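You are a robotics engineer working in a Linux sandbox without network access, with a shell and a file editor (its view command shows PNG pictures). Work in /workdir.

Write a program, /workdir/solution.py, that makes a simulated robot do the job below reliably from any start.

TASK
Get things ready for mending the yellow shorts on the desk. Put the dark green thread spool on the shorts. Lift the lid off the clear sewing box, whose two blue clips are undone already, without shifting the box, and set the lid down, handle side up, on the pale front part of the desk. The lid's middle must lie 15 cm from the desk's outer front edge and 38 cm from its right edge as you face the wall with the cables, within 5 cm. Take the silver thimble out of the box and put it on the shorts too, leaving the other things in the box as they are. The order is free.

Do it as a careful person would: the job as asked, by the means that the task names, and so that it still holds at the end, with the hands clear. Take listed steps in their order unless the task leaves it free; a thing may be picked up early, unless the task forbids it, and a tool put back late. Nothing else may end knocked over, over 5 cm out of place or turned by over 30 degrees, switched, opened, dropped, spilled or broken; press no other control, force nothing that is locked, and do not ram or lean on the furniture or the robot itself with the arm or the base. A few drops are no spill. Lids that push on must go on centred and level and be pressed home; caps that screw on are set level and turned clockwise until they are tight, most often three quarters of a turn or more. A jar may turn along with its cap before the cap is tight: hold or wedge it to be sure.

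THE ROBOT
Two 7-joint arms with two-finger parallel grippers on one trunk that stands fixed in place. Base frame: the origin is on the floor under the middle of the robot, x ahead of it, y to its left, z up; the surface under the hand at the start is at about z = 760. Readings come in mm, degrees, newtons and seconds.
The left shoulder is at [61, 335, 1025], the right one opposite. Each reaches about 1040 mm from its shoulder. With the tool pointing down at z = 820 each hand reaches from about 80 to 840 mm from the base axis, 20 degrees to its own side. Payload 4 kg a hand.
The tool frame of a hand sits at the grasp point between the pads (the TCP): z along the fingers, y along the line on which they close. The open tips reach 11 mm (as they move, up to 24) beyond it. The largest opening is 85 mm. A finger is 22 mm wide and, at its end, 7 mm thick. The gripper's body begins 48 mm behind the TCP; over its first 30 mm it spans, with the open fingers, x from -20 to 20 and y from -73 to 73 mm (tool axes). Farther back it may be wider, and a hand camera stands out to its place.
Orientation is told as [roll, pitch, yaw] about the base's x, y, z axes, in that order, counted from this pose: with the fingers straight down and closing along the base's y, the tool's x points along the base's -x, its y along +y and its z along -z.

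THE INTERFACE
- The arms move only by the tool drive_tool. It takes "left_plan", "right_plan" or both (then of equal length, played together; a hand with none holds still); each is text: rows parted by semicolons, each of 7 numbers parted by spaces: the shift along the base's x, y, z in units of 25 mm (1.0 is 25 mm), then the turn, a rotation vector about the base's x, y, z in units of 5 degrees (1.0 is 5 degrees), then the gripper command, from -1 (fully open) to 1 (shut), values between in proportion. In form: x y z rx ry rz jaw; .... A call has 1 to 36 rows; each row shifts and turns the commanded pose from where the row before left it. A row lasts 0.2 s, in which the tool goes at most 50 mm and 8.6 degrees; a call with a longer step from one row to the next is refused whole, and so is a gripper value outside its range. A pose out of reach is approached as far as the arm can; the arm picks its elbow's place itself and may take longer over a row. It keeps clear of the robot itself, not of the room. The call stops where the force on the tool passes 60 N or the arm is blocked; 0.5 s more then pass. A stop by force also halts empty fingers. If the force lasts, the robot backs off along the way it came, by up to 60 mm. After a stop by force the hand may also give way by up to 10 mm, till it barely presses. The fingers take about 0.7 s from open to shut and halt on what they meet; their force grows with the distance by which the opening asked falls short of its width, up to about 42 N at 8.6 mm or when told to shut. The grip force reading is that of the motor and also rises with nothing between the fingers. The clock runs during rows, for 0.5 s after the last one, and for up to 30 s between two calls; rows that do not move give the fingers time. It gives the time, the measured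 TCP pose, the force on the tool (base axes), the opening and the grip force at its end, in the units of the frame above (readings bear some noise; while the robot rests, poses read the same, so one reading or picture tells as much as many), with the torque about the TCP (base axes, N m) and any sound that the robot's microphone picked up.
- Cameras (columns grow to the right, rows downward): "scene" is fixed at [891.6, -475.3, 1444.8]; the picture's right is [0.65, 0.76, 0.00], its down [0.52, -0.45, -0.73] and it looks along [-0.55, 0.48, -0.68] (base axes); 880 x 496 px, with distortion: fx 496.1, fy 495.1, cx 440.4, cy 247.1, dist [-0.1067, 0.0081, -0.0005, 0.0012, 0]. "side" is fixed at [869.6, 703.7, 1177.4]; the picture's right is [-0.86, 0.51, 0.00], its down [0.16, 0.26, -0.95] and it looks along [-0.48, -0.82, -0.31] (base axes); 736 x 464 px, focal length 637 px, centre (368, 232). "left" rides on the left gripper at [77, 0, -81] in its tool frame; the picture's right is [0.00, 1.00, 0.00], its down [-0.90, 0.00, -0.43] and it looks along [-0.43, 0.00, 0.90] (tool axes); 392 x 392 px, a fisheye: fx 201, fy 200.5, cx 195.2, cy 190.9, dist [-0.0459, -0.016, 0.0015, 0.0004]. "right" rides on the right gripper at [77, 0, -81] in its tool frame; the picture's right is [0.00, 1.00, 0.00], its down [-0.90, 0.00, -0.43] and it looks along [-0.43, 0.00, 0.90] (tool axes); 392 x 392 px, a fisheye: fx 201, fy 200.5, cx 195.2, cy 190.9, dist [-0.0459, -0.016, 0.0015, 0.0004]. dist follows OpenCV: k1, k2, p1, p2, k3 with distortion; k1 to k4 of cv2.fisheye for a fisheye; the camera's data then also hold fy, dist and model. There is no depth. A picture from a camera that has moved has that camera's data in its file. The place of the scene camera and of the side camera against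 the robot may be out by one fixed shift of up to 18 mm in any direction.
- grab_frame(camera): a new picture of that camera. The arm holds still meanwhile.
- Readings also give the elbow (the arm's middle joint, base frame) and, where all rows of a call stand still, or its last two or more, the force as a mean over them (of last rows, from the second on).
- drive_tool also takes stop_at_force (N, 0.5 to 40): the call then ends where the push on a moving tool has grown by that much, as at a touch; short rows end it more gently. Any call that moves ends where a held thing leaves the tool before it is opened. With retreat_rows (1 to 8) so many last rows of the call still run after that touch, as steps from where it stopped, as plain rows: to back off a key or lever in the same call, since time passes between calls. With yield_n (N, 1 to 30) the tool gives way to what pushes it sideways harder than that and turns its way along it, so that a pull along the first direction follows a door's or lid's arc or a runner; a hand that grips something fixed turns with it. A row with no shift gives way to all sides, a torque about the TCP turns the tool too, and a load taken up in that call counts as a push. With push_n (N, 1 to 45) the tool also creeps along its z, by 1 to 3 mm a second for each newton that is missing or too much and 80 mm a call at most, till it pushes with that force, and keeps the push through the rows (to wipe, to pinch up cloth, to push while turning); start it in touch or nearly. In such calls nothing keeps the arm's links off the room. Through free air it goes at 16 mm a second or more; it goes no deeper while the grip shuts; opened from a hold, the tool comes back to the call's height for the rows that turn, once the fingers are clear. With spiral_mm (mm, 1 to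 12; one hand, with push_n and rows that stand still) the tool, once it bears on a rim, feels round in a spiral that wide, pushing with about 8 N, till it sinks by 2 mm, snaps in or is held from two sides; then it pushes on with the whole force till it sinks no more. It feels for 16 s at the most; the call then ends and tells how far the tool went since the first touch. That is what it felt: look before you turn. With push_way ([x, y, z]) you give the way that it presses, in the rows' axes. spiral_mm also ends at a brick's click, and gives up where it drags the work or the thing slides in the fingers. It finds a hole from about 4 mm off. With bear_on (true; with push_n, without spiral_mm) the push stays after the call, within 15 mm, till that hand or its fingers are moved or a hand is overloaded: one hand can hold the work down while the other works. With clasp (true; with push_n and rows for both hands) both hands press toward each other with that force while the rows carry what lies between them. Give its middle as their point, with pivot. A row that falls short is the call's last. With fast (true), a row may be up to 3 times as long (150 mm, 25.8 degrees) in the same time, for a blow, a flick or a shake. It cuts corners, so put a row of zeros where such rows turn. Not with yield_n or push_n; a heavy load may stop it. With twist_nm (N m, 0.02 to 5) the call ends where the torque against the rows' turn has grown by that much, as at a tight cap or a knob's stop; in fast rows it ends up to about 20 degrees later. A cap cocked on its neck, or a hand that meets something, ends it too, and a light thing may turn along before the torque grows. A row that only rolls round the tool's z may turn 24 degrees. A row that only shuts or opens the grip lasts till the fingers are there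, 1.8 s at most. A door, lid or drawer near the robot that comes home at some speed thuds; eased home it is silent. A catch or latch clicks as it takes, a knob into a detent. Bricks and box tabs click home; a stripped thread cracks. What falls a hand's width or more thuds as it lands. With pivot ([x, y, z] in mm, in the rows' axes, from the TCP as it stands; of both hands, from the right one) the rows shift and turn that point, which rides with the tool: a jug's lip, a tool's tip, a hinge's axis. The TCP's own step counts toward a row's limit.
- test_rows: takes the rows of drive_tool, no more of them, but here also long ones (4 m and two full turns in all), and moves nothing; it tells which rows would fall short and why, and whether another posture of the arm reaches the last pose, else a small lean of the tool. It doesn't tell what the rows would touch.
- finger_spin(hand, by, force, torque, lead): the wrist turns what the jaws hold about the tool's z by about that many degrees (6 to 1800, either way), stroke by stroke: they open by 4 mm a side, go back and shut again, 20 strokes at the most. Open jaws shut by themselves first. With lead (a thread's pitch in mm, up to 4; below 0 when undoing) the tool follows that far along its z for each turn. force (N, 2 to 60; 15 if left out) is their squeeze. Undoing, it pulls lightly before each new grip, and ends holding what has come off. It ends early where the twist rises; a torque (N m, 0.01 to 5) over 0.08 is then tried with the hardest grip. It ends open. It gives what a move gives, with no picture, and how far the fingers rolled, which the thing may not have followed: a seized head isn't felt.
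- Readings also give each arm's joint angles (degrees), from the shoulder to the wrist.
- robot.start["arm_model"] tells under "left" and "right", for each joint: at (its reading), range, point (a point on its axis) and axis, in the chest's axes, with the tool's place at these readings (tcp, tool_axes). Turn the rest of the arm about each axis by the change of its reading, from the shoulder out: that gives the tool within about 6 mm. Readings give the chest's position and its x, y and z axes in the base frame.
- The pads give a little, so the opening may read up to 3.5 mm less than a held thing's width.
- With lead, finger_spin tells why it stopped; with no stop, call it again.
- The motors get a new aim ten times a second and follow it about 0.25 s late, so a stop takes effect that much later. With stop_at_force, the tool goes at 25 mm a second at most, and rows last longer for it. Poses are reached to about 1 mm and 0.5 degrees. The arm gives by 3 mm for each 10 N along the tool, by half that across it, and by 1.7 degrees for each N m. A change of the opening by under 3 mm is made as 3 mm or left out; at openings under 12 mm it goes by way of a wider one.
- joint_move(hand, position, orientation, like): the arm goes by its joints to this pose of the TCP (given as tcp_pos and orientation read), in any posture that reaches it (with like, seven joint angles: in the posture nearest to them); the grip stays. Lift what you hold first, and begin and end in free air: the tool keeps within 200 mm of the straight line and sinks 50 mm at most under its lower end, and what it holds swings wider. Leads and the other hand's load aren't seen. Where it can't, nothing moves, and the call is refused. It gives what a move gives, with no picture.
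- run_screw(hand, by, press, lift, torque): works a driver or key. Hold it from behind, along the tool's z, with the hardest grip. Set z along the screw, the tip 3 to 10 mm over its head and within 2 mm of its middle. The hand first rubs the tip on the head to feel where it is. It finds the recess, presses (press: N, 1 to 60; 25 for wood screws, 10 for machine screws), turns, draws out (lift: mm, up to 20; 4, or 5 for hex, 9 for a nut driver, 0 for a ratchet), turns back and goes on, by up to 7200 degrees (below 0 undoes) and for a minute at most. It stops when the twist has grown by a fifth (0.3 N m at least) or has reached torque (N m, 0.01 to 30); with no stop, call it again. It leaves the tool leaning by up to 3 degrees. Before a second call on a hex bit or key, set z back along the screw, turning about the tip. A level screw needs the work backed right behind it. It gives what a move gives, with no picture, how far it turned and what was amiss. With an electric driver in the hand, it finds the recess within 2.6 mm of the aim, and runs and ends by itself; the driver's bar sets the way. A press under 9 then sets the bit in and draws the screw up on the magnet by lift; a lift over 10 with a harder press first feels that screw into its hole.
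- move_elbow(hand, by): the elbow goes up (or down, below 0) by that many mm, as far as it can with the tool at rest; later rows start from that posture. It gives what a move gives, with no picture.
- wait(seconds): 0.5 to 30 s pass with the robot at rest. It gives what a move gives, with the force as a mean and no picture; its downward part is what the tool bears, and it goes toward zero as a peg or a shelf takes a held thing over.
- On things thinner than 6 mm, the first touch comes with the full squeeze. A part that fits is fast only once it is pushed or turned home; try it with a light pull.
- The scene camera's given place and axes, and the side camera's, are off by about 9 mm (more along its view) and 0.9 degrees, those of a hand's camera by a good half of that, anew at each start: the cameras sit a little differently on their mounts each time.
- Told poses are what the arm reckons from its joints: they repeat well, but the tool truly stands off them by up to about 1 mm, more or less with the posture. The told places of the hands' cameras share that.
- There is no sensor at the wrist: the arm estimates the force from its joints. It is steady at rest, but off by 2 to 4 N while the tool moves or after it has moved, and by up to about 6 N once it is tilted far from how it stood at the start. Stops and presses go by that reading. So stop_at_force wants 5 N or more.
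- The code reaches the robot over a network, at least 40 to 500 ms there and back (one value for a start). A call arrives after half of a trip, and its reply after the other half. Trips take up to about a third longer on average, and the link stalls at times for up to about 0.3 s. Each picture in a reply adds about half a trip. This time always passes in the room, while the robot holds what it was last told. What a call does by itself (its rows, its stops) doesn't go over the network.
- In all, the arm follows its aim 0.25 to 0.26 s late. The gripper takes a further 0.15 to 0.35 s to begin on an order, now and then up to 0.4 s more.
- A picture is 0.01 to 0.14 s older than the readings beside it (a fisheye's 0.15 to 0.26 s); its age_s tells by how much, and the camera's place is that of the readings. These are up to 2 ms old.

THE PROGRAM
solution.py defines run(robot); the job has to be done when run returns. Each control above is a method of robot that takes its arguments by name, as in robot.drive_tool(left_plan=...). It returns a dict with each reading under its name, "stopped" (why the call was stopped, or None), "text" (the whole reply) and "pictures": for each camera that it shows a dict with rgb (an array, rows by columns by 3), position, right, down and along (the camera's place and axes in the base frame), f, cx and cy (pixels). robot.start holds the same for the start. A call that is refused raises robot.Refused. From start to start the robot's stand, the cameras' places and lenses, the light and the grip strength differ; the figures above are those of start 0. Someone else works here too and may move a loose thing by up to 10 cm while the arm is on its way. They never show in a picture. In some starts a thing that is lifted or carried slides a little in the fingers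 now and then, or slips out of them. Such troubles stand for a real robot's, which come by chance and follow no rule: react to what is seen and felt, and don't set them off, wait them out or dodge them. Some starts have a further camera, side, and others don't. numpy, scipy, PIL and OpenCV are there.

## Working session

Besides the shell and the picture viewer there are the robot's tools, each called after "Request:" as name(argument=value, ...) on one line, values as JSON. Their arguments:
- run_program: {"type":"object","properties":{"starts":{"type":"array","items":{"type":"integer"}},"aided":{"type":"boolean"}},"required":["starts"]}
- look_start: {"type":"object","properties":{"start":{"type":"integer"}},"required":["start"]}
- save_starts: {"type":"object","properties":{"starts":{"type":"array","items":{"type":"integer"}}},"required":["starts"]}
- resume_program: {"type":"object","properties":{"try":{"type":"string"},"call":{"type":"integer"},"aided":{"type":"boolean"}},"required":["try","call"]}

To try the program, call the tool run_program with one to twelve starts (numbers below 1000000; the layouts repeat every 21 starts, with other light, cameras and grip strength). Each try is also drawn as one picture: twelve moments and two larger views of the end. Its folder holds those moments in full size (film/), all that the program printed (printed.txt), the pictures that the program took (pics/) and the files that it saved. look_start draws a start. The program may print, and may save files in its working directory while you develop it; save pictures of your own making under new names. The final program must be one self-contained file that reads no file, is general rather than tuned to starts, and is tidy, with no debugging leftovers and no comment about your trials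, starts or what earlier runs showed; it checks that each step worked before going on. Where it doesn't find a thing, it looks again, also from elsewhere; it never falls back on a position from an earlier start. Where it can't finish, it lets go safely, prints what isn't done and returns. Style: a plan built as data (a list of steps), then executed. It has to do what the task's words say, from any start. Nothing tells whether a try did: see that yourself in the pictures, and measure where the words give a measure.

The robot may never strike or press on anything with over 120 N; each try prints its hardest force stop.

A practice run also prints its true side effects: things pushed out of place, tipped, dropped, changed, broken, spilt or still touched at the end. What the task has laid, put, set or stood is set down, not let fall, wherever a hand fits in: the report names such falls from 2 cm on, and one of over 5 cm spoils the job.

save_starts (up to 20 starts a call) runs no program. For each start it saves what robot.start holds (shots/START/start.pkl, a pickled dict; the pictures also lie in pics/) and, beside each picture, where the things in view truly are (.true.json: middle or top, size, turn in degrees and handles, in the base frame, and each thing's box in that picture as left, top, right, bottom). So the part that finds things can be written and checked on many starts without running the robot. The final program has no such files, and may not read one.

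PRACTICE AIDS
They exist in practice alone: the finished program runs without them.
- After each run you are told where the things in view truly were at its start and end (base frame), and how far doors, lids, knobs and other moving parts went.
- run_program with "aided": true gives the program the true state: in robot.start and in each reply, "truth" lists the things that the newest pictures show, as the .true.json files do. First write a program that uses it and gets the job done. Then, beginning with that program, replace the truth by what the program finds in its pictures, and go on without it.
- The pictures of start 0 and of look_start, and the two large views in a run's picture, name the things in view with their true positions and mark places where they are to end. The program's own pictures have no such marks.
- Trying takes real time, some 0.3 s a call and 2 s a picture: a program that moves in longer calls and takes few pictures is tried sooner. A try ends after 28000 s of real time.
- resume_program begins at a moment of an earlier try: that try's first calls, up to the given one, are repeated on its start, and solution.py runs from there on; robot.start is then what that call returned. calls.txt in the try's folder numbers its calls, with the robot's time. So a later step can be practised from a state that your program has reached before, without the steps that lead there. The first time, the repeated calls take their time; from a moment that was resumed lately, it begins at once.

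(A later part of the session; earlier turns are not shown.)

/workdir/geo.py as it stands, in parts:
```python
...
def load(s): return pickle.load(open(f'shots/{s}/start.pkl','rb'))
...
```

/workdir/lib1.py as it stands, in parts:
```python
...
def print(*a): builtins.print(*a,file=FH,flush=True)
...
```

Request:
run_program(starts=[213,314,415,516,617,718,819,920,1021,1122,1223,1324], aided=false)

```text
start 213: the program ran to its end; ended at 265 s after 132 calls; force stops 0; side effects: none; picture: runs/018_start213/film.png
truly, at the start (base frame, mm): thread spool middle [853.0, -18.0, 772.0], turned -16.0 degrees; pair of shorts middle [717.0, 154.0, 766.0], its own corners [[639.0, 287.0, 761.0], [625.0, 291.0, 761.0], [655.0, -71.0, 762.0], [605.0, 52.0, 762.0]], 56% lying open; sewing box lid middle [470.0, 250.0, 847.0], turned 0.0 degrees; desk top top [748.0, 174.0, 760.0], turned -90.0 degrees; thimble middle [518.0, 180.0, 775.0], turned 0.0 degrees; sewing box handle middle [470.0, 278.0, 853.0], turned to -0.0 degrees (shut 0.0, open 180.0); sewing box front latch middle [470.0, 393.0, 823.0], turned to 100.0 degrees (shut 0.0, open 100.0); sewing box middle [470.0, 250.0, 802.0], turned 0.0 degrees; thread spool middle [472.0, 316.0, 773.0], turned 0.0 degrees; thread spool middle [500.0, 316.0, 773.0], turned 0.0 degrees; thread spool middle [444.0, 316.0, 773.0], turned 0.0 degrees; thread spool middle [528.0, 316.0, 773.0], turned 0.0 degrees; thread spool middle [416.0, 316.0, 773.0], turned 0.0 degrees; marking chalk middle [509.0, 244.0, 767.0], turned 20.0 degrees; needle case lid middle [445.0, 195.0, 778.0], turned 0.0 degrees; needle case middle [445.0, 195.0, 770.0], turned 0.0 degrees
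truly, at the end (base frame, mm): thread spool middle [693.0, 119.0, 775.0], turned -19.0 degrees; pair of shorts middle [718.0, 154.0, 765.0], its own corners [[639.0, 287.0, 761.0], [625.0, 291.0, 761.0], [655.0, -71.0, 762.0], [605.0, 52.0, 762.0]], 56% lying open; sewing box lid middle [447.0, -76.0, 770.0], turned -1.0 degrees; desk top top [748.0, 174.0, 760.0], turned -90.0 degrees; thimble middle [713.0, 200.0, 776.0], turned 11.0 degrees; sewing box front latch middle [470.0, 393.0, 823.0], turned to 100.0 degrees (shut 0.0, open 100.0); thread spool middle [444.0, 316.0, 774.0], turned 0.0 degrees; thread spool middle [416.0, 316.0, 774.0], turned 0.0 degrees; thread spool middle [472.0, 316.0, 774.0], turned 0.0 degrees; thread spool middle [500.0, 316.0, 774.0], turned 0.0 degrees; thread spool middle [528.0, 316.0, 774.0], turned 0.0 degrees; sewing box middle [470.0, 250.0, 802.0], turned 0.0 degrees; marking chalk middle [509.0, 244.0, 767.0], turned 20.0 degrees; needle case lid middle [445.0, 195.0, 778.0], turned 0.0 degrees; needle case middle [445.0, 195.0, 770.0], turned 0.0 degrees; wrist strap middle [626.0, -230.0, 762.0]
truly, parts that move: sewing box handle turns from 0 (shut) to 180 (open) degrees: -0 at the start, -0 to 0.2 on the way, -0 at the end; sewing box front latch turns from 0 (shut) to 100 (open) degrees: 100 at the start, 100 to 100 on the way, 100 at the end; sewing box rear latch turns from 0 (shut) to 100 (open) degrees: 100 at the start, 100 to 100 on the way, 100 at the end; adapter switch slides from 0 (shut) to 2 (open) mm: -0 at the start, -0 to -0 on the way, -0 at the end
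Done: the hands are clear.
Done: the hands' cameras are calibrated.
Done: the desk's edges are measured.
Done: the green spool lies on the shorts.
Done: the lid lies at its place on the desk.
Done: the thimble is on the shorts.

start 314: the program ran to its end; ended at 259 s after 129 calls; force stops 0; side effects: none; picture: runs/018_start314/film.png
truly, at the start (base frame, mm): thread spool middle [803.0, -118.0, 772.0], turned -16.0 degrees; pair of shorts middle [667.0, 54.0, 766.0], its own corners [[589.0, 187.0, 761.0], [575.0, 191.0, 761.0], [605.0, -171.0, 762.0], [555.0, -47.0, 762.0]], 56% lying open; sewing box lid middle [420.0, 150.0, 847.0], turned 0.0 degrees; desk top top [697.0, 74.0, 760.0], turned -90.0 degrees; thimble middle [468.0, 80.0, 775.0], turned 0.0 degrees; sewing box handle middle [420.0, 178.0, 853.0], turned to -0.0 degrees (shut 0.0, open 180.0); sewing box rear latch middle [420.0, 7.0, 823.0], turned to 100.0 degrees (shut 0.0, open 100.0); sewing box front latch middle [420.0, 293.0, 823.0], turned to 100.0 degrees (shut 0.0, open 100.0); sewing box middle [420.0, 150.0, 802.0], turned 0.0 degrees; thread spool middle [421.0, 216.0, 773.0], turned 0.0 degrees; thread spool middle [393.0, 216.0, 773.0], turned 0.0 degrees; thread spool middle [449.0, 216.0, 773.0], turned 0.0 degrees; sewing thread middle [585.0, -168.0, 760.0]; thread spool middle [365.0, 216.0, 773.0], turned 0.0 degrees; thread spool middle [477.0, 216.0, 773.0], turned 0.0 degrees; needle case lid middle [395.0, 95.0, 778.0], turned 0.0 degrees
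truly, at the end (base frame, mm): thread spool middle [646.0, 9.0, 775.0], turned -10.0 degrees; pair of shorts middle [667.0, 54.0, 765.0], its own corners [[589.0, 187.0, 761.0], [575.0, 191.0, 761.0], [605.0, -171.0, 762.0], [555.0, -47.0, 762.0]], 56% lying open; sewing box lid middle [399.0, -171.0, 770.0], turned -2.0 degrees; desk top top [697.0, 74.0, 760.0], turned -90.0 degrees; thimble middle [662.0, 95.0, 776.0], turned 1.0 degrees; sewing box front latch middle [420.0, 293.0, 823.0], turned to 100.0 degrees (shut 0.0, open 100.0); wrist strap middle [576.0, -330.0, 762.0]; power bank middle [661.0, -415.0, 772.0], turned -101.0 degrees; charging cable plug middle [625.0, -348.0, 763.0], turned -54.0 degrees; thread spool middle [421.0, 216.0, 774.0], turned -1.0 degrees; thread spool middle [449.0, 216.0, 774.0], turned -1.0 degrees; thread spool middle [393.0, 216.0, 774.0], turned -1.0 degrees; thread spool middle [477.0, 215.0, 774.0], turned -1.0 degrees; thread spool middle [365.0, 216.0, 774.0], turned -1.0 degrees; handwritten list middle [694.0, 577.0, 760.0], its own corners [[567.0, 592.0, 760.0], [638.0, 462.0, 760.0], [822.0, 563.0, 760.0], [751.0, 692.0, 760.0]], 100% lying open; sewing box middle [418.0, 150.0, 802.0], turned -1.0 degrees
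truly, parts that move: sewing box handle turns from 0 (shut) to 180 (open) degrees: -0 at the start, -0 to 0.6 on the way, -0 at the end; sewing box rear latch turns from 0 (shut) to 100 (open) degrees: 100 at the start, 100 to 100 on the way, 100 at the end; sewing box front latch turns from 0 (shut) to 100 (open) degrees: 100 at the start, 100 to 100 on the way, 100 at the end; adapter switch slides from 0 (shut) to 2 (open) mm: -0 at the start, -0 to -0 on the way, -0 at the end
Done: the hands are clear.
Done: the hands' cameras are calibrated.
Done: the desk's edges are measured.
Done: the green spool lies on the shorts.
Done: the lid lies at its place on the desk.
Done: the thimble is on the shorts.

start 415: the program ran to its end; ended at 281 s after 135 calls; force stops 0; side effects: none; picture: runs/018_start415/film.png
truly, at the start (base frame, mm): thread spool middle [853.0, -118.0, 772.0], turned -16.0 degrees; pair of shorts middle [717.0, 54.0, 766.0], its own corners [[639.0, 187.0, 761.0], [625.0, 191.0, 761.0], [655.0, -171.0, 762.0], [605.0, -48.0, 762.0]], 56% lying open; sewing box lid middle [470.0, 150.0, 847.0], turned 0.0 degrees; desk top top [748.0, 74.0, 760.0], turned -90.0 degrees; thimble middle [518.0, 80.0, 775.0], turned 0.0 degrees; sewing box handle middle [470.0, 178.0, 853.0], turned to -0.0 degrees (shut 0.0, open 180.0); sewing box front latch middle [470.0, 293.0, 823.0], turned to 100.0 degrees (shut 0.0, open 100.0); sewing box middle [470.0, 150.0, 802.0], turned 0.0 degrees; thread spool middle [416.0, 216.0, 773.0], turned 0.0 degrees; thread spool middle [444.0, 216.0, 773.0], turned 0.0 degrees; thread spool middle [472.0, 216.0, 773.0], turned 0.0 degrees; thread spool middle [500.0, 216.0, 773.0],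 turned 0.0 degrees; needle case lid middle [445.0, 95.0, 778.0], turned 0.0 degrees; thread spool middle [528.0, 216.0, 773.0], turned 0.0 degrees; sewing box rear latch middle [470.0, 7.0, 823.0], turned to 100.0 degrees (shut 0.0, open 100.0); needle case middle [445.0, 95.0, 770.0], turned 0.0 degrees
truly, at the end (base frame, mm): thread spool middle [692.0, 4.0, 775.0], turned -2.0 degrees; pair of shorts middle [717.0, 54.0, 766.0], its own corners [[639.0, 187.0, 761.0], [625.0, 191.0, 761.0], [655.0, -171.0, 762.0], [605.0, -48.0, 762.0]], 56% lying open; sewing box lid middle [447.0, -171.0, 770.0], turned -1.0 degrees; desk top top [748.0, 74.0, 760.0], turned -90.0 degrees; thimble middle [713.0, 90.0, 776.0], turned 10.0 degrees; sewing box front latch middle [470.0, 293.0, 823.0], turned to 100.0 degrees (shut 0.0, open 100.0); thread spool middle [444.0, 216.0, 774.0], turned 0.0 degrees; thread spool middle [416.0, 216.0, 774.0], turned 0.0 degrees; wrist strap middle [626.0, -330.0, 762.0]; thread spool middle [472.0, 216.0, 774.0], turned 0.0 degrees; thread spool middle [500.0, 216.0, 774.0], turned 0.0 degrees; thread spool middle [528.0, 216.0, 774.0], turned 0.0 degrees; charging cable plug middle [675.0, -348.0, 763.0], turned -54.0 degrees; power bank middle [711.0, -415.0, 772.0], turned -101.0 degrees; sewing box middle [470.0, 150.0, 802.0], turned 0.0 degrees; sewing box handle middle [448.0, -143.0, 776.0], turned to -0.0 degrees (shut 0.0, open 180.0)
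truly, parts that move: sewing box handle turns from 0 (shut) to 180 (open) degrees: -0 at the start, -0 to 0.3 on the way, -0 at the end; sewing box front latch turns from 0 (shut) to 100 (open) degrees: 100 at the start, 100 to 100 on the way, 100 at the end; sewing box rear latch turns from 0 (shut) to 100 (open) degrees: 100 at the start, 100 to 100 on the way, 100 at the end
Done: the hands are clear.
Done: the hands' cameras are calibrated.
Done: the desk's edges are measured.
Done: the green spool lies on the shorts.
Done: the lid lies at its place on the desk.
Done: the thimble is on the shorts.

start 516: the program ran to its end; ended at 308 s after 156 calls; force stops 0; side effects: none; picture: runs/018_start516/film.png
truly, at the start (base frame, mm): thread spool middle [753.0, -68.0, 772.0], turned -16.0 degrees; pair of shorts middle [617.0, 104.0, 766.0], its own corners [[539.0, 237.0, 761.0], [525.0, 241.0, 761.0], [555.0, -121.0, 762.0], [505.0, 3.0, 762.0]], 56% lying open; sewing box lid middle [370.0, 200.0, 847.0], turned 0.0 degrees; desk top top [647.0, 124.0, 760.0], turned -90.0 degrees; thimble middle [418.0, 130.0, 775.0], turned 0.0 degrees; sewing box handle middle [370.0, 228.0, 853.0], turned to -0.0 degrees (shut 0.0, open 180.0); sewing box rear latch middle [370.0, 57.0, 823.0], turned to 100.0 degrees (shut 0.0, open 100.0); sewing box middle [370.0, 200.0, 802.0], turned 0.0 degrees; wrist strap middle [526.0, -280.0, 762.0]; sewing box front latch middle [370.0, 343.0, 823.0], turned to 100.0 degrees (shut 0.0, open 100.0); sewing thread middle [535.0, -118.0, 760.0]; charging cable plug middle [575.0, -298.0, 763.0], turned -54.0 degrees; marking chalk middle [409.0, 194.0, 767.0], turned 20.0 degrees; needle case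 lid middle [345.0, 145.0, 778.0], turned 0.0 degrees; thread spool middle [427.0, 266.0, 773.0], turned 0.0 degrees; thread spool middle [399.0, 266.0, 773.0], turned 0.0 degrees
truly, at the end (base frame, mm): thread spool middle [603.0, 52.0, 776.0], turned 160.0 degrees; pair of shorts middle [617.0, 104.0, 765.0], its own corners [[539.0, 237.0, 761.0], [525.0, 241.0, 761.0], [555.0, -121.0, 762.0], [505.0, 3.0, 762.0]], 56% lying open; sewing box lid middle [336.0, -118.0, 770.0], turned 0.0 degrees; desk top top [647.0, 124.0, 760.0], turned -90.0 degrees; thimble middle [612.0, 149.0, 776.0], turned 26.0 degrees; sewing box front latch middle [370.0, 343.0, 823.0], turned to 100.0 degrees (shut 0.0, open 100.0); thread spool middle [427.0, 266.0, 774.0], turned 0.0 degrees; thread spool middle [399.0, 266.0, 774.0], turned 0.0 degrees; power bank middle [611.0, -365.0, 772.0], turned -101.0 degrees; thread spool middle [371.0, 266.0, 774.0], turned 0.0 degrees; thread spool middle [343.0, 266.0, 774.0], turned 0.0 degrees; wrist strap middle [526.0, -280.0, 762.0]; thread spool middle [315.0, 266.0, 774.0], turned 0.0 degrees; charging cable plug middle [575.0, -298.0, 763.0], turned -54.0 degrees; sewing box middle [370.0, 200.0, 802.0], turned 0.0 degrees; handwritten list middle [644.0, 627.0, 760.0], its own corners [[517.0, 642.0, 760.0], [588.0, 512.0, 760.0], [772.0, 613.0, 760.0], [701.0, 742.0, 760.0]], 100% lying open
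truly, parts that move: sewing box handle turns from 0 (shut) to 180 (open) degrees: -0 at the start, -0 to 0.4 on the way, -0 at the end; sewing box rear latch turns from 0 (shut) to 100 (open) degrees: 100 at the start, 100 to 100 on the way, 100 at the end; sewing box front latch turns from 0 (shut) to 100 (open) degrees: 100 at the start, 100 to 100 on the way, 100 at the end; adapter switch slides from 0 (shut) to 2 (open) mm: -0 at the start, -0 to -0 on the way, -0 at the end
While seeing to it that the lid lies at its place on the desk: the lid has slipped out of the fingers.
Done: the hands are clear.
Done: the hands' cameras are calibrated.
Done: the desk's edges are measured.
Done: the green spool lies on the shorts.
Done: the lid lies at its place on the desk.
Done: the thimble is on the shorts.

start 617: the program ran to its end; ended at 280 s after 130 calls; force stops 0; side effects: none; picture: runs/018_start617/film.png
truly, at the start (base frame, mm): thread spool middle [903.0, -68.0, 772.0], turned -16.0 degrees; pair of shorts middle [767.0, 104.0, 766.0], its own corners [[689.0, 237.0, 761.0], [675.0, 241.0, 761.0], [705.0, -121.0, 762.0], [655.0, 2.0, 762.0]], 56% lying open; sewing box lid middle [520.0, 200.0, 847.0], turned 0.0 degrees; desk top top [798.0, 124.0, 760.0], turned -90.0 degrees; thimble middle [568.0, 130.0, 775.0], turned 0.0 degrees; sewing box handle middle [520.0, 228.0, 853.0], turned to -0.0 degrees (shut 0.0, open 180.0); sewing box front latch middle [520.0, 343.0, 823.0], turned to 100.0 degrees (shut 0.0, open 100.0); thread spool middle [466.0, 266.0, 773.0], turned 0.0 degrees; sewing box middle [520.0, 200.0, 802.0], turned 0.0 degrees; thread spool middle [494.0, 266.0, 773.0], turned 0.0 degrees; thread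 spool middle [522.0, 266.0, 773.0], turned 0.0 degrees; thread spool middle [550.0, 266.0, 773.0], turned 0.0 degrees; thread spool middle [578.0, 266.0, 773.0], turned 0.0 degrees; needle case lid middle [495.0, 145.0, 778.0], turned 0.0 degrees; marking chalk middle [559.0, 194.0, 767.0], turned 20.0 degrees; needle case middle [495.0, 145.0, 770.0], turned 0.0 degrees
truly, at the end (base frame, mm): thread spool middle [745.0, 69.0, 775.0], turned -21.0 degrees; pair of shorts middle [767.0, 104.0, 765.0], its own corners [[689.0, 237.0, 761.0], [675.0, 241.0, 761.0], [705.0, -121.0, 762.0], [655.0, 2.0, 762.0]], 56% lying open; sewing box lid middle [495.0, -122.0, 770.0], turned -1.0 degrees; desk top top [798.0, 124.0, 760.0], turned -90.0 degrees; thimble middle [762.0, 153.0, 776.0], turned 10.0 degrees; sewing box front latch middle [520.0, 343.0, 823.0], turned to 100.0 degrees (shut 0.0, open 100.0); thread spool middle [466.0, 266.0, 773.0], turned 0.0 degrees; thread spool middle [494.0, 266.0, 773.0], turned 0.0 degrees; thread spool middle [522.0, 266.0, 773.0], turned 0.0 degrees; thread spool middle [550.0, 266.0, 773.0], turned 0.0 degrees; thread spool middle [578.0, 266.0, 773.0], turned 0.0 degrees; sewing box middle [520.0, 200.0, 802.0], turned 0.0 degrees; marking chalk middle [559.0, 194.0, 767.0], turned 20.0 degrees; wrist strap middle [676.0, -280.0, 762.0]; needle case lid middle [495.0, 145.0, 778.0], turned 0.0 degrees
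truly, parts that move: sewing box handle turns from 0 (shut) to 180 (open) degrees: -0 at the start, -0 to 0.3 on the way, -0 at the end; sewing box front latch turns from 0 (shut) to 100 (open) degrees: 100 at the start, 100 to 100 on the way, 100 at the end; sewing box rear latch turns from 0 (shut) to 100 (open) degrees: 100 at the start, 100 to 100 on the way, 100 at the end; adapter switch slides from 0 (shut) to 2 (open) mm: -0 at the start, -0 to -0 on the way, -0 at the end
Done: the hands are clear.
Done: the hands' cameras are calibrated.
Done: the desk's edges are measured.
Done: the green spool lies on the shorts.
Done: the lid lies at its place on the desk.
Done: the thimble is on the shorts.

start 718: the program ran to its end; ended at 273 s after 132 calls; force stops 0; side effects: none; picture: runs/018_start718/film.png
truly, at the start (base frame, mm): thread spool middle [853.0, -118.0, 772.0], turned -16.0 degrees; pair of shorts middle [717.0, 54.0, 766.0], its own corners [[639.0, 187.0, 761.0], [625.0, 191.0, 761.0], [655.0, -171.0, 762.0], [605.0, -48.0, 762.0]], 56% lying open; sewing box lid middle [470.0, 150.0, 847.0], turned 0.0 degrees; desk top top [748.0, 74.0, 760.0], turned -90.0 degrees; thimble middle [518.0, 80.0, 775.0], turned 0.0 degrees; sewing box handle middle [470.0, 178.0, 853.0], turned to -0.0 degrees (shut 0.0, open 180.0); sewing box rear latch middle [470.0, 7.0, 823.0], turned to 100.0 degrees (shut 0.0, open 100.0); sewing box middle [470.0, 150.0, 802.0], turned 0.0 degrees; sewing box front latch middle [470.0, 293.0, 823.0], turned to 100.0 degrees (shut 0.0, open 100.0); needle case lid middle [445.0, 95.0, 778.0], turned 0.0 degrees; needle case middle [445.0, 95.0, 770.0], turned 0.0 degrees; thread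 spool middle [444.0, 216.0, 773.0], turned 0.0 degrees; thread spool middle [416.0, 216.0, 773.0], turned 0.0 degrees; thread spool middle [472.0, 216.0, 773.0], turned 0.0 degrees; marking chalk middle [509.0, 144.0, 767.0], turned 20.0 degrees; thread spool middle [500.0, 216.0, 773.0], turned 0.0 degrees
truly, at the end (base frame, mm): thread spool middle [694.0, 15.0, 775.0], turned -1.0 degrees; pair of shorts middle [717.0, 54.0, 765.0], its own corners [[639.0, 187.0, 761.0], [625.0, 191.0, 761.0], [655.0, -171.0, 762.0], [605.0, -48.0, 762.0]], 56% lying open; sewing box lid middle [442.0, -175.0, 770.0], turned 0.0 degrees; desk top top [748.0, 74.0, 760.0], turned -90.0 degrees; thimble middle [712.0, 98.0, 776.0], turned 6.0 degrees; sewing box front latch middle [470.0, 293.0, 823.0], turned to 100.0 degrees (shut 0.0, open 100.0); thread spool middle [444.0, 216.0, 773.0], turned 0.0 degrees; thread spool middle [416.0, 216.0, 773.0], turned 0.0 degrees; wrist strap middle [626.0, -330.0, 762.0]; thread spool middle [472.0, 216.0, 773.0], turned 0.0 degrees; thread spool middle [500.0, 216.0, 773.0], turned 0.0 degrees; thread spool middle [528.0, 216.0, 773.0], turned 0.0 degrees; charging cable plug middle [675.0, -348.0, 763.0], turned -54.0 degrees; power bank middle [711.0, -415.0, 772.0], turned -101.0 degrees; sewing box middle [470.0, 150.0, 802.0], turned 0.0 degrees; sewing box handle middle [442.0, -147.0, 776.0], turned to -0.0 degrees (shut 0.0, open 180.0)
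truly, parts that move: sewing box handle turns from 0 (shut) to 180 (open) degrees: -0 at the start, -0 to 19.8 on the way, -0 at the end; sewing box rear latch turns from 0 (shut) to 100 (open) degrees: 100 at the start, 100 to 100 on the way, 100 at the end; sewing box front latch turns from 0 (shut) to 100 (open) degrees: 100 at the start, 100 to 100 on the way, 100 at the end
Done: the hands are clear.
Done: the hands' cameras are calibrated.
Done: the desk's edges are measured.
Done: the green spool lies on the shorts.
Done: the lid lies at its place on the desk.
Done: the thimble is on the shorts.

start 819: the program ran to its end; ended at 287 s after 132 calls; force stops 0; side effects: none; picture: runs/018_start819/film.png
truly, at the start (base frame, mm): thread spool middle [753.0, -118.0, 772.0], turned -16.0 degrees; pair of shorts middle [617.0, 54.0, 766.0], its own corners [[539.0, 187.0, 761.0], [525.0, 191.0, 761.0], [555.0, -171.0, 762.0], [505.0, -48.0, 762.0]], 56% lying open; sewing box lid middle [370.0, 150.0, 847.0], turned 0.0 degrees; desk top top [648.0, 74.0, 760.0], turned -90.0 degrees; thimble middle [418.0, 80.0, 775.0], turned 0.0 degrees; sewing box handle middle [370.0, 178.0, 853.0], turned to -0.0 degrees (shut 0.0, open 180.0); wrist strap middle [526.0, -330.0, 762.0]; sewing thread middle [535.0, -168.0, 760.0]; sewing box front latch middle [370.0, 293.0, 823.0], turned to 100.0 degrees (shut 0.0, open 100.0); charging cable plug middle [575.0, -348.0, 763.0], turned -54.0 degrees; sewing box middle [370.0, 150.0, 802.0], turned 0.0 degrees; thread spool middle [400.0, 216.0, 773.0], turned 0.0 degrees; thread spool middle [428.0, 216.0, 773.0], turned 0.0 degrees; thread spool middle [372.0, 216.0, 773.0], turned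 0.0 degrees; power bank middle [611.0, -415.0, 772.0], turned -101.0 degrees; thread spool middle [344.0, 216.0, 773.0], turned 0.0 degrees
truly, at the end (base frame, mm): thread spool middle [594.0, 19.0, 775.0], turned -17.0 degrees; pair of shorts middle [617.0, 54.0, 765.0], its own corners [[539.0, 187.0, 761.0], [525.0, 191.0, 761.0], [555.0, -171.0, 762.0], [505.0, -48.0, 762.0]], 56% lying open; sewing box lid middle [342.0, -169.0, 770.0], turned -1.0 degrees; desk top top [648.0, 74.0, 760.0], turned -90.0 degrees; thimble middle [611.0, 102.0, 776.0], turned 20.0 degrees; sewing box front latch middle [370.0, 293.0, 823.0], turned to 100.0 degrees (shut 0.0, open 100.0); wrist strap middle [526.0, -330.0, 762.0]; power bank middle [611.0, -415.0, 772.0], turned -101.0 degrees; charging cable plug middle [575.0, -348.0, 763.0], turned -54.0 degrees; thread spool middle [428.0, 216.0, 774.0], turned 0.0 degrees; thread spool middle [400.0, 216.0, 774.0], turned 0.0 degrees; handwritten list middle [645.0, 577.0, 760.0], its own corners [[517.0, 591.0, 760.0], [588.0, 462.0, 760.0], [772.0, 562.0, 760.0], [701.0, 692.0, 760.0]], 100% lying open; thread spool middle [372.0, 216.0, 774.0], turned 0.0 degrees; thread spool middle [344.0, 216.0, 774.0], turned 0.0 degrees; thread spool middle [316.0, 216.0, 774.0], turned 0.0 degrees; charging cable middle [715.0, -409.0, 773.0]
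truly, parts that move: sewing box handle turns from 0 (shut) to 180 (open) degrees: -0 at the start, -0 to 0.8 on the way, -0 at the end; sewing box front latch turns from 0 (shut) to 100 (open) degrees: 100 at the start, 100 to 100 on the way, 100 at the end; sewing box rear latch turns from 0 (shut) to 100 (open) degrees: 100 at the start, 100 to 100 on the way, 100 at the end; adapter switch slides from 0 (shut) to 2 (open) mm: -0 at the start, -0 to -0 on the way, -0 at the end
Done: the hands are clear.
Done: the hands' cameras are calibrated.
Done: the desk's edges are measured.
Done: the green spool lies on the shorts.
Done: the lid lies at its place on the desk.
Done: the thimble is on the shorts.

start 920: the program ran to its end; ended at 284 s after 135 calls; force stops 0; side effects: none; picture: runs/018_start920/film.png
truly, at the start (base frame, mm): thread spool middle [753.0, -68.0, 772.0], turned -16.0 degrees; pair of shorts middle [617.0, 104.0, 766.0], its own corners [[539.0, 237.0, 761.0], [525.0, 241.0, 761.0], [555.0, -121.0, 762.0], [505.0, 2.0, 762.0]], 56% lying open; sewing box lid middle [370.0, 200.0, 847.0], turned 0.0 degrees; desk top top [648.0, 124.0, 760.0], turned -90.0 degrees; thimble middle [418.0, 130.0, 775.0], turned 0.0 degrees; sewing box handle middle [370.0, 228.0, 853.0], turned to -0.0 degrees (shut 0.0, open 180.0); sewing box front latch middle [370.0, 343.0, 823.0], turned to 100.0 degrees (shut 0.0, open 100.0); sewing box middle [370.0, 200.0, 802.0], turned 0.0 degrees; sewing box rear latch middle [370.0, 57.0, 823.0], turned to 100.0 degrees (shut 0.0, open 100.0); thread spool middle [400.0, 266.0, 773.0], turned 0.0 degrees; thread spool middle [428.0, 266.0, 773.0], turned 0.0 degrees; thread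 spool middle [372.0, 266.0, 773.0], turned 0.0 degrees; thread spool middle [344.0, 266.0, 773.0], turned 0.0 degrees; marking chalk middle [409.0, 194.0, 767.0], turned 20.0 degrees; needle case lid middle [345.0, 145.0, 778.0], turned 0.0 degrees; thread spool middle [316.0, 266.0, 773.0], turned 0.0 degrees
truly, at the end (base frame, mm): thread spool middle [595.0, 72.0, 775.0], turned 6.0 degrees; pair of shorts middle [617.0, 104.0, 765.0], its own corners [[539.0, 237.0, 761.0], [525.0, 241.0, 761.0], [555.0, -121.0, 762.0], [505.0, 2.0, 762.0]], 56% lying open; sewing box lid middle [345.0, -116.0, 770.0], turned -1.0 degrees; desk top top [648.0, 124.0, 760.0], turned -90.0 degrees; thimble middle [608.0, 156.0, 776.0], turned 24.0 degrees; sewing box front latch middle [370.0, 343.0, 823.0], turned to 100.0 degrees (shut 0.0, open 100.0); thread spool middle [427.0, 266.0, 774.0], turned 0.0 degrees; thread spool middle [399.0, 266.0, 774.0], turned 0.0 degrees; power bank middle [611.0, -365.0, 772.0], turned -101.0 degrees; thread spool middle [371.0, 266.0, 774.0], turned 0.0 degrees; thread spool middle [343.0, 266.0, 774.0], turned 0.0 degrees; wrist strap middle [526.0, -280.0, 762.0]; thread spool middle [315.0, 266.0, 774.0], turned 0.0 degrees; charging cable plug middle [575.0, -298.0, 763.0], turned -54.0 degrees; sewing box middle [370.0, 200.0, 802.0], turned 0.0 degrees; handwritten list middle [645.0, 627.0, 760.0], its own corners [[517.0, 641.0, 760.0], [588.0, 512.0, 760.0], [772.0, 612.0, 760.0], [701.0, 742.0, 760.0]], 100% lying open
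truly, parts that move: sewing box handle turns from 0 (shut) to 180 (open) degrees: -0 at the start, -0 to 0.5 on the way, -0 at the end; sewing box front latch turns from 0 (shut) to 100 (open) degrees: 100 at the start, 100 to 100 on the way, 100 at the end; sewing box rear latch turns from 0 (shut) to 100 (open) degrees: 100 at the start, 100 to 100 on the way, 100 at the end
Done: the hands are clear.
Done: the hands' cameras are calibrated.
Done: the desk's edges are measured.
Done: the green spool lies on the shorts.
Done: the lid lies at its place on the desk.
Done: the thimble is on the shorts.

start 1021: the program ran to its end; ended at 296 s after 132 calls; force stops 0; side effects: none; picture: runs/018_start1021/film.png
truly, at the start (base frame, mm): thread spool middle [803.0, -118.0, 772.0], turned -16.0 degrees; pair of shorts middle [667.0, 54.0, 766.0], its own corners [[589.0, 187.0, 761.0], [575.0, 191.0, 761.0], [605.0, -171.0, 762.0], [555.0, -48.0, 762.0]], 56% lying open; sewing box lid middle [420.0, 150.0, 847.0], turned 0.0 degrees; desk top top [698.0, 74.0, 760.0], turned -90.0 degrees; thimble middle [468.0, 80.0, 775.0], turned 0.0 degrees; sewing box handle middle [420.0, 178.0, 853.0], turned to -0.0 degrees (shut 0.0, open 180.0); sewing box front latch middle [420.0, 293.0, 823.0], turned to 100.0 degrees (shut 0.0, open 100.0); thread spool middle [478.0, 216.0, 773.0], turned 0.0 degrees; sewing box middle [420.0, 150.0, 802.0], turned 0.0 degrees; thread spool middle [450.0, 216.0, 773.0], turned 0.0 degrees; thread spool middle [422.0, 216.0, 773.0], turned 0.0 degrees; marking chalk middle [459.0, 144.0, 767.0], turned 20.0 degrees; thread spool middle [394.0, 216.0, 773.0], turned 0.0 degrees; sewing box rear latch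 middle [420.0, 7.0, 823.0], turned to 100.0 degrees (shut 0.0, open 100.0); thread spool middle [366.0, 216.0, 773.0], turned 0.0 degrees; needle case lid middle [395.0, 95.0, 778.0], turned 0.0 degrees
truly, at the end (base frame, mm): thread spool middle [643.0, 17.0, 775.0], turned -9.0 degrees; pair of shorts middle [667.0, 54.0, 766.0], its own corners [[589.0, 187.0, 761.0], [575.0, 191.0, 761.0], [605.0, -171.0, 762.0], [555.0, -48.0, 762.0]], 56% lying open; sewing box lid middle [398.0, -167.0, 770.0], turned -2.0 degrees; desk top top [698.0, 74.0, 760.0], turned -90.0 degrees; thimble middle [660.0, 101.0, 776.0], turned 2.0 degrees; sewing box front latch middle [420.0, 293.0, 823.0], turned to 100.0 degrees (shut 0.0, open 100.0); wrist strap middle [576.0, -330.0, 762.0]; power bank middle [661.0, -415.0, 772.0], turned -101.0 degrees; charging cable plug middle [625.0, -348.0, 763.0], turned -54.0 degrees; thread spool middle [421.0, 216.0, 774.0], turned 0.0 degrees; thread spool middle [449.0, 216.0, 774.0], turned 0.0 degrees; thread spool middle [393.0, 216.0, 774.0], turned 0.0 degrees; thread spool middle [477.0, 216.0, 774.0], turned 0.0 degrees; thread spool middle [365.0, 216.0, 774.0], turned 0.0 degrees; handwritten list middle [695.0, 577.0, 760.0], its own corners [[567.0, 591.0, 760.0], [638.0, 462.0, 760.0], [822.0, 562.0, 760.0], [751.0, 692.0, 760.0]], 100% lying open; sewing box middle [419.0, 150.0, 802.0], turned 0.0 degrees
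truly, parts that move: sewing box handle turns from 0 (shut) to 180 (open) degrees: -0 at the start, -0 to 0.5 on the way, -0 at the end; sewing box front latch turns from 0 (shut) to 100 (open) degrees: 100 at the start, 100 to 100 on the way, 100 at the end; sewing box rear latch turns from 0 (shut) to 100 (open) degrees: 100 at the start, 100 to 100 on the way, 100 at the end; adapter switch slides from 0 (shut) to 2 (open) mm: -0 at the start, -0 to -0 on the way, -0 at the end
Done: the hands are clear.
Done: the hands' cameras are calibrated.
Done: the desk's edges are measured.
Done: the green spool lies on the shorts.
Done: the lid lies at its place on the desk.
Done: the thimble is on the shorts.

start 1122: the program ran to its end; ended at 290 s after 135 calls; force stops 0; side effects: none; picture: runs/018_start1122/film.png
truly, at the start (base frame, mm): thread spool middle [903.0, -118.0, 772.0], turned -16.0 degrees; pair of shorts middle [767.0, 54.0, 766.0], its own corners [[689.0, 187.0, 761.0], [675.0, 191.0, 761.0], [705.0, -171.0, 762.0], [655.0, -47.0, 762.0]], 56% lying open; sewing box lid middle [520.0, 150.0, 847.0], turned 0.0 degrees; desk top top [797.0, 74.0, 760.0], turned -90.0 degrees; thimble middle [568.0, 80.0, 775.0], turned 0.0 degrees; sewing box handle middle [520.0, 178.0, 853.0], turned to -0.0 degrees (shut 0.0, open 180.0); sewing box front latch middle [520.0, 293.0, 823.0], turned to 100.0 degrees (shut 0.0, open 100.0); thread spool middle [465.0, 216.0, 773.0], turned 0.0 degrees; sewing box middle [520.0, 150.0, 802.0], turned 0.0 degrees; thread spool middle [493.0, 216.0, 773.0], turned 0.0 degrees; thread spool middle [521.0, 216.0, 773.0], turned 0.0 degrees; needle case lid middle [495.0, 95.0, 778.0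], turned 0.0 degrees; sewing box rear latch middle [520.0, 7.0, 823.0], turned to 100.0 degrees (shut 0.0, open 100.0); thread spool middle [549.0, 216.0, 773.0], turned 0.0 degrees; needle case middle [495.0, 95.0, 770.0], turned 0.0 degrees; thread spool middle [577.0, 216.0, 773.0], turned 0.0 degrees
truly, at the end (base frame, mm): thread spool middle [739.0, -5.0, 775.0], turned 16.0 degrees; pair of shorts middle [767.0, 54.0, 765.0], its own corners [[689.0, 187.0, 761.0], [675.0, 191.0, 761.0], [705.0, -171.0, 762.0], [655.0, -47.0, 762.0]], 56% lying open; sewing box lid middle [497.0, -168.0, 770.0], turned -3.0 degrees; desk top top [797.0, 74.0, 760.0], turned -90.0 degrees; thimble middle [762.0, 84.0, 776.0], turned 4.0 degrees; sewing box front latch middle [520.0, 293.0, 823.0], turned to 100.0 degrees (shut 0.0, open 100.0); thread spool middle [464.0, 217.0, 774.0], turned -1.0 degrees; thread spool middle [492.0, 216.0, 774.0], turned -1.0 degrees; thread spool middle [520.0, 216.0, 774.0], turned -1.0 degrees; thread spool middle [548.0, 215.0, 774.0], turned -1.0 degrees; thread spool middle [576.0, 215.0, 774.0], turned -1.0 degrees; wrist strap middle [676.0, -330.0, 762.0]; sewing box middle [518.0, 150.0, 802.0], turned -1.0 degrees
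truly, parts that move: sewing box handle turns from 0 (shut) to 180 (open) degrees: -0 at the start, -0 to 0.4 on the way, -0 at the end; sewing box front latch turns from 0 (shut) to 100 (open) degrees: 100 at the start, 100 to 100 on the way, 100 at the end; sewing box rear latch turns from 0 (shut) to 100 (open) degrees: 100 at the start, 100 to 100 on the way, 100 at the end
Done: the hands are clear.
Done: the hands' cameras are calibrated.
Done: the desk's edges are measured.
Done: the green spool lies on the shorts.
Done: the lid lies at its place on the desk.
Done: the thimble is on the shorts.

start 1223: the program ran to its end; ended at 291 s after 132 calls; force stops 0; side effects: none; picture: runs/018_start1223/film.png
truly, at the start (base frame, mm): thread spool middle [753.0, -68.0, 772.0], turned -16.0 degrees; pair of shorts middle [617.0, 104.0, 766.0], its own corners [[539.0, 237.0, 761.0], [525.0, 241.0, 761.0], [555.0, -121.0, 762.0], [505.0, 3.0, 762.0]], 56% lying open; sewing box lid middle [370.0, 200.0, 847.0], turned 0.0 degrees; desk top top [647.0, 124.0, 760.0], turned -90.0 degrees; thimble middle [418.0, 130.0, 775.0], turned 0.0 degrees; sewing box handle middle [370.0, 228.0, 853.0], turned to -0.0 degrees (shut 0.0, open 180.0); wrist strap middle [526.0, -280.0, 762.0]; sewing thread middle [535.0, -118.0, 760.0]; charging cable plug middle [575.0, -298.0, 763.0], turned -54.0 degrees; sewing box front latch middle [370.0, 343.0, 823.0], turned to 100.0 degrees (shut 0.0, open 100.0); power bank middle [611.0, -365.0, 772.0], turned -101.0 degrees; sewing box middle [370.0, 200.0, 802.0], turned 0.0 degrees; thread spool middle [399.0, 266.0, 773.0], turned 0.0 degrees; sewing box rear latch middle [370.0, 57.0, 823.0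], turned to 100.0 degrees (shut 0.0, open 100.0); thread spool middle [371.0, 266.0, 773.0], turned 0.0 degrees; thread spool middle [427.0, 266.0, 773.0], turned 0.0 degrees
truly, at the end (base frame, mm): thread spool middle [606.0, 52.0, 776.0], turned 161.0 degrees; pair of shorts middle [617.0, 104.0, 765.0], its own corners [[539.0, 237.0, 761.0], [525.0, 241.0, 761.0], [555.0, -121.0, 762.0], [505.0, 3.0, 762.0]], 56% lying open; sewing box lid middle [346.0, -122.0, 770.0], turned -1.0 degrees; desk top top [647.0, 124.0, 760.0], turned -90.0 degrees; thimble middle [611.0, 140.0, 775.0], turned 23.0 degrees; sewing box front latch middle [370.0, 343.0, 823.0], turned to 100.0 degrees (shut 0.0, open 100.0); thread spool middle [427.0, 266.0, 773.0], turned 0.0 degrees; thread spool middle [399.0, 266.0, 773.0], turned 0.0 degrees; power bank middle [611.0, -365.0, 772.0], turned -101.0 degrees; thread spool middle [371.0, 266.0, 773.0], turned 0.0 degrees; thread spool middle [343.0, 266.0, 773.0], turned 0.0 degrees; wrist strap middle [526.0, -280.0, 762.0]; thread spool middle [315.0, 266.0, 773.0], turned 0.0 degrees; charging cable plug middle [575.0, -298.0, 763.0], turned -54.0 degrees; sewing box middle [370.0, 200.0, 802.0], turned 0.0 degrees; handwritten list middle [644.0, 627.0, 760.0], its own corners [[517.0, 642.0, 760.0], [588.0, 512.0, 760.0], [772.0, 613.0, 760.0], [701.0, 742.0, 760.0]], 100% lying open
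truly, parts that move: sewing box handle turns from 0 (shut) to 180 (open) degrees: -0 at the start, -0 to 0.5 on the way, -0 at the end; sewing box front latch turns from 0 (shut) to 100 (open) degrees: 100 at the start, 100 to 100 on the way, 100 at the end; sewing box rear latch turns from 0 (shut) to 100 (open) degrees: 100 at the start, 100 to 100 on the way, 100 at the end; wipes pack lid turns from 0 (shut) to 150 (open) degrees: -0 at the start, -0 to -0 on the way, -0 at the end
Done: the hands are clear.
Done: the hands' cameras are calibrated.
Done: the desk's edges are measured.
Done: the green spool lies on the shorts.
Done: the lid lies at its place on the desk.
Done: the thimble is on the shorts.

start 1324: the program ran to its end; ended at 317 s after 130 calls; force stops 0; side effects: none; picture: runs/018_start1324/film.png
truly, at the start (base frame, mm): thread spool middle [903.0, -68.0, 772.0], turned -16.0 degrees; pair of shorts middle [767.0, 104.0, 766.0], its own corners [[689.0, 237.0, 761.0], [675.0, 241.0, 761.0], [705.0, -121.0, 762.0], [655.0, 2.0, 762.0]], 56% lying open; sewing box lid middle [520.0, 200.0, 847.0], turned 0.0 degrees; desk top top [798.0, 124.0, 760.0], turned -90.0 degrees; thimble middle [568.0, 130.0, 775.0], turned 0.0 degrees; sewing box handle middle [520.0, 228.0, 853.0], turned to -0.0 degrees (shut 0.0, open 180.0); sewing box rear latch middle [520.0, 57.0, 823.0], turned to 100.0 degrees (shut 0.0, open 100.0); sewing box middle [520.0, 200.0, 802.0], turned 0.0 degrees; needle case lid middle [495.0, 145.0, 778.0], turned 0.0 degrees; sewing box front latch middle [520.0, 343.0, 823.0], turned to 100.0 degrees (shut 0.0, open 100.0); thread spool middle [466.0, 266.0, 773.0], turned 0.0 degrees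; needle case middle [495.0, 145.0, 770.0], turned 0.0 degrees; thread spool middle [494.0, 266.0, 773.0], turned 0.0 degrees; thread spool middle [522.0, 266.0, 773.0], turned 0.0 degrees; marking chalk middle [559.0, 194.0, 767.0], turned 20.0 degrees; thread spool middle [550.0, 266.0, 773.0], turned 0.0 degrees
truly, at the end (base frame, mm): thread spool middle [756.0, 76.0, 776.0], turned 157.0 degrees; pair of shorts middle [767.0, 104.0, 765.0], its own corners [[689.0, 237.0, 761.0], [675.0, 241.0, 761.0], [705.0, -121.0, 762.0], [655.0, 2.0, 762.0]], 56% lying open; sewing box lid middle [495.0, -124.0, 770.0], turned 0.0 degrees; desk top top [798.0, 124.0, 760.0], turned -90.0 degrees; thimble middle [762.0, 160.0, 777.0], turned 12.0 degrees; sewing box front latch middle [520.0, 343.0, 823.0], turned to 100.0 degrees (shut 0.0, open 100.0); thread spool middle [466.0, 266.0, 773.0], turned 0.0 degrees; thread spool middle [494.0, 266.0, 773.0], turned 0.0 degrees; thread spool middle [522.0, 266.0, 773.0], turned 0.0 degrees; thread spool middle [550.0, 266.0, 773.0], turned 0.0 degrees; thread spool middle [578.0, 266.0, 773.0], turned 0.0 degrees; sewing box middle [520.0, 200.0, 802.0], turned 0.0 degrees; marking chalk middle [559.0, 194.0, 767.0], turned 20.0 degrees; wrist strap middle [676.0, -280.0, 762.0]; needle case lid middle [495.0, 145.0, 778.0], turned 0.0 degrees
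truly, parts that move: sewing box handle turns from 0 (shut) to 180 (open) degrees: -0 at the start, -0 to 0.3 on the way, -0 at the end; sewing box rear latch turns from 0 (shut) to 100 (open) degrees: 100 at the start, 100 to 100 on the way, 100 at the end; sewing box front latch turns from 0 (shut) to 100 (open) degrees: 100 at the start, 100 to 100 on the way, 100 at the end; adapter switch slides from 0 (shut) to 2 (open) mm: -0 at the start, -0 to -0 on the way, -0 at the end
Done: the hands are clear.
Done: the hands' cameras are calibrated.
Done: the desk's edges are measured.
Done: the green spool lies on the shorts.
Done: the lid lies at its place on the desk.
Done: the thimble is on the shorts.
```

View /workdir/runs/018_start516/film.png

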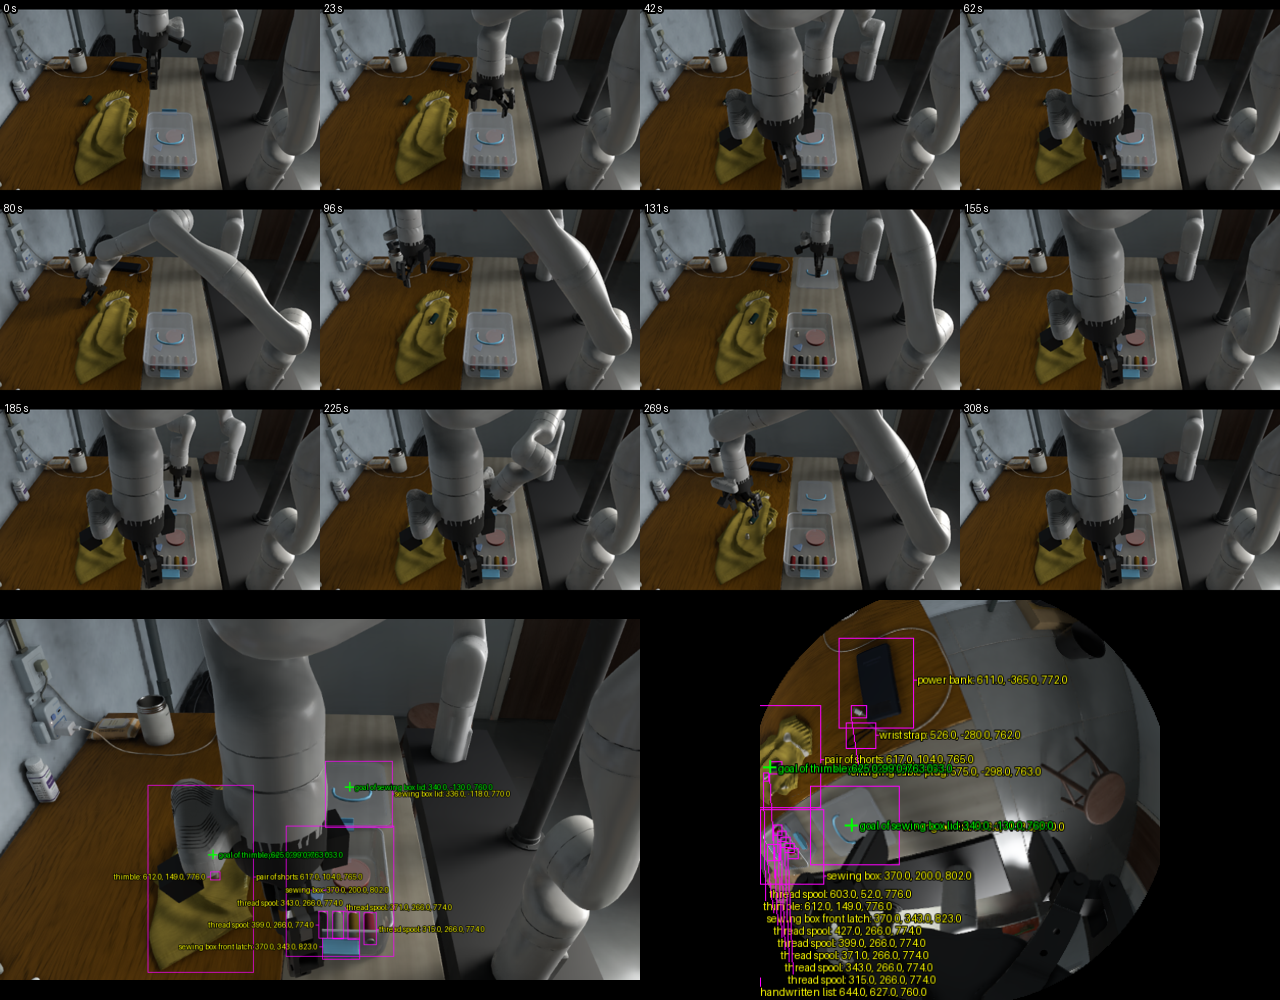

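View /workdir/runs/018_start718/film.png

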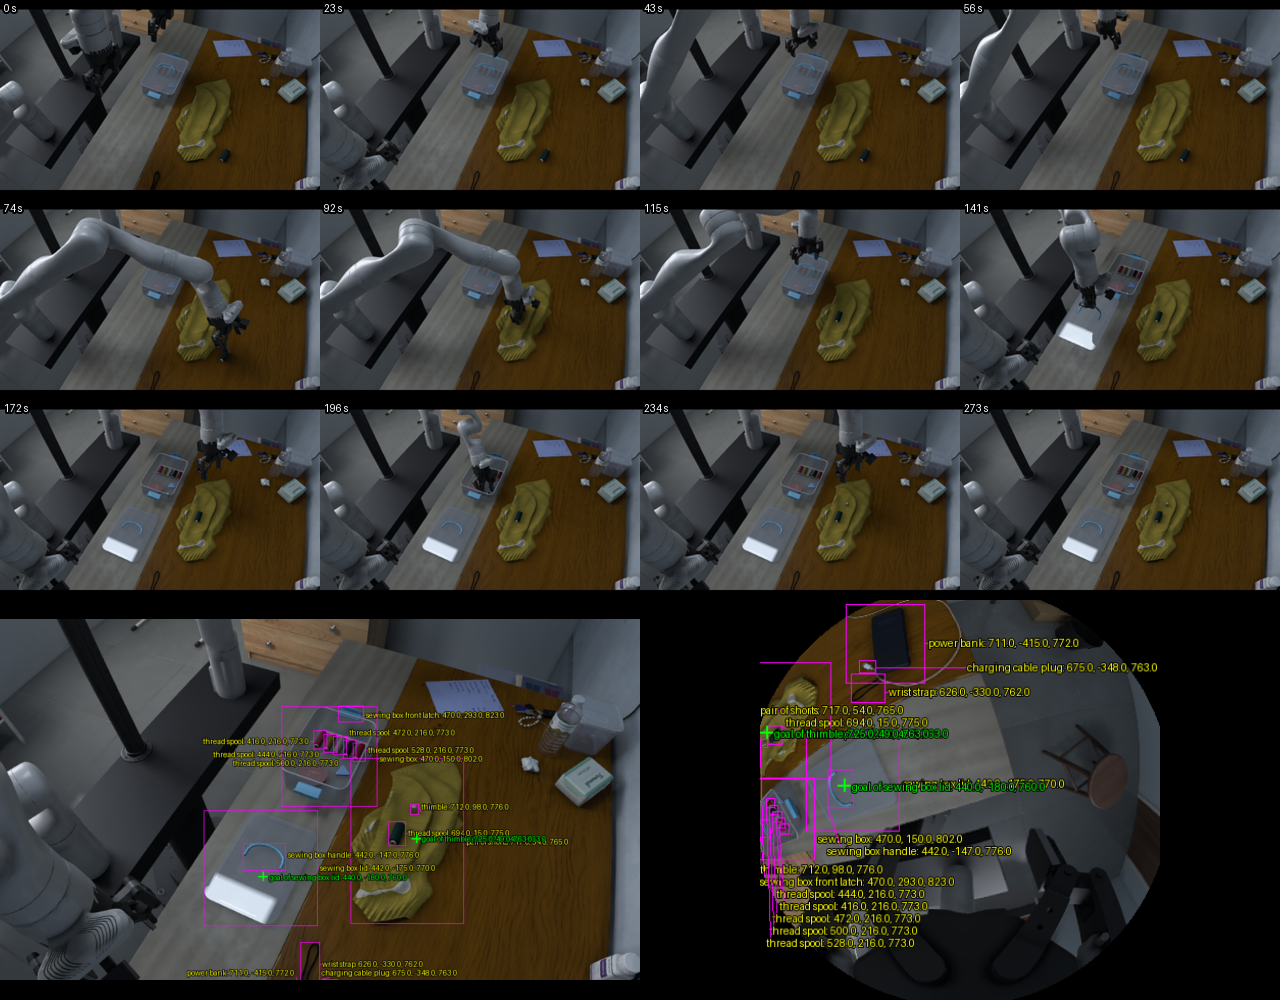

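```bash
cd /workdir && ls runs/018_start516 && cat runs/018_start516/calls.txt | cut -c1-170 | sed -n 55,125p; python - <<'E'
import json,glob
f=sorted(glob.glob('shots/*/pics/*scene*.true.json'))
print(len(f))
if f:
    d=json.load(open(f[0]))
    items=d if isinstance(d,list) else d.get('things',d)
    print(f[0])
    for t in (items if isinstance(items,list) else items.items()):
        s=json.dumps(t)
        if 'desk' in s or 'place' in s or 'goal' in s or 'end' in s: print(s[:500])
E
```

```text
calls.txt
film
film.png
pics
printed.txt
solution.py
55 109.1 s drive_tool
56 109.1 s grab_frame
57 112.7 s drive_tool
58 112.8 s grab_frame
59 115.7 s drive_tool
60 115.7 s grab_frame
61 117.5 s drive_tool
62 120.4 s drive_tool
63 121.3 s drive_tool
64 122.5 s drive_tool
65 124.4 s drive_tool
66 126.4 s drive_tool
67 130.8 s drive_tool
68 132.6 s drive_tool
69 133.9 s drive_tool
70 135.7 s drive_tool
71 138.5 s drive_tool
72 138.5 s grab_frame
73 143.7 s drive_tool
74 143.7 s grab_frame
75 147.1 s drive_tool
76 147.2 s grab_frame
77 150.6 s drive_tool
78 150.6 s grab_frame
79 155.1 s drive_tool
80 156.7 s joint_move
81 160.3 s drive_tool
82 162.0 s drive_tool
83 162.1 s grab_frame
84 163.9 s drive_tool
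85 166.8 s drive_tool
86 167.8 s drive_tool
87 169.0 s drive_tool
88 170.9 s drive_tool
89 174.1 s drive_tool
90 175.2 s drive_tool
91 177.6 s drive_tool
92 181.9 s drive_tool
93 183.1 s drive_tool
94 185.1 s drive_tool
95 186.8 s drive_tool
96 189.0 s drive_tool
97 189.1 s grab_frame
98 194.1 s drive_tool
99 194.1 s grab_frame
100 197.6 s drive_tool
101 197.6 s grab_frame
102 201.0 s drive_tool
103 201.1 s grab_frame
104 205.0 s drive_tool
105 205.0 s grab_frame
106 208.3 s drive_tool
107 208.3 s grab_frame
108 211.8 s drive_tool
109 211.8 s grab_frame
110 215.2 s drive_tool
111 215.3 s grab_frame
112 224.7 s drive_tool
113 226.9 s drive_tool
114 226.9 s grab_frame
115 230.1 s drive_tool
116 231.4 s drive_tool
117 233.4 s drive_tool
118 235.8 s drive_tool
119 238.9 s drive_tool
120 241.3 s drive_tool
121 244.3 s drive_tool
122 245.4 s drive_tool
123 247.4 s drive_tool
124 249.1 s drive_tool
125 253.7 s drive_tool
40
shots/0/pics/000_scene.true.json
{"name": "desk top", "top": [648.0, 74.0, 760.0], "size": [1244.0, 885.0], "yaw": -90.0}
```

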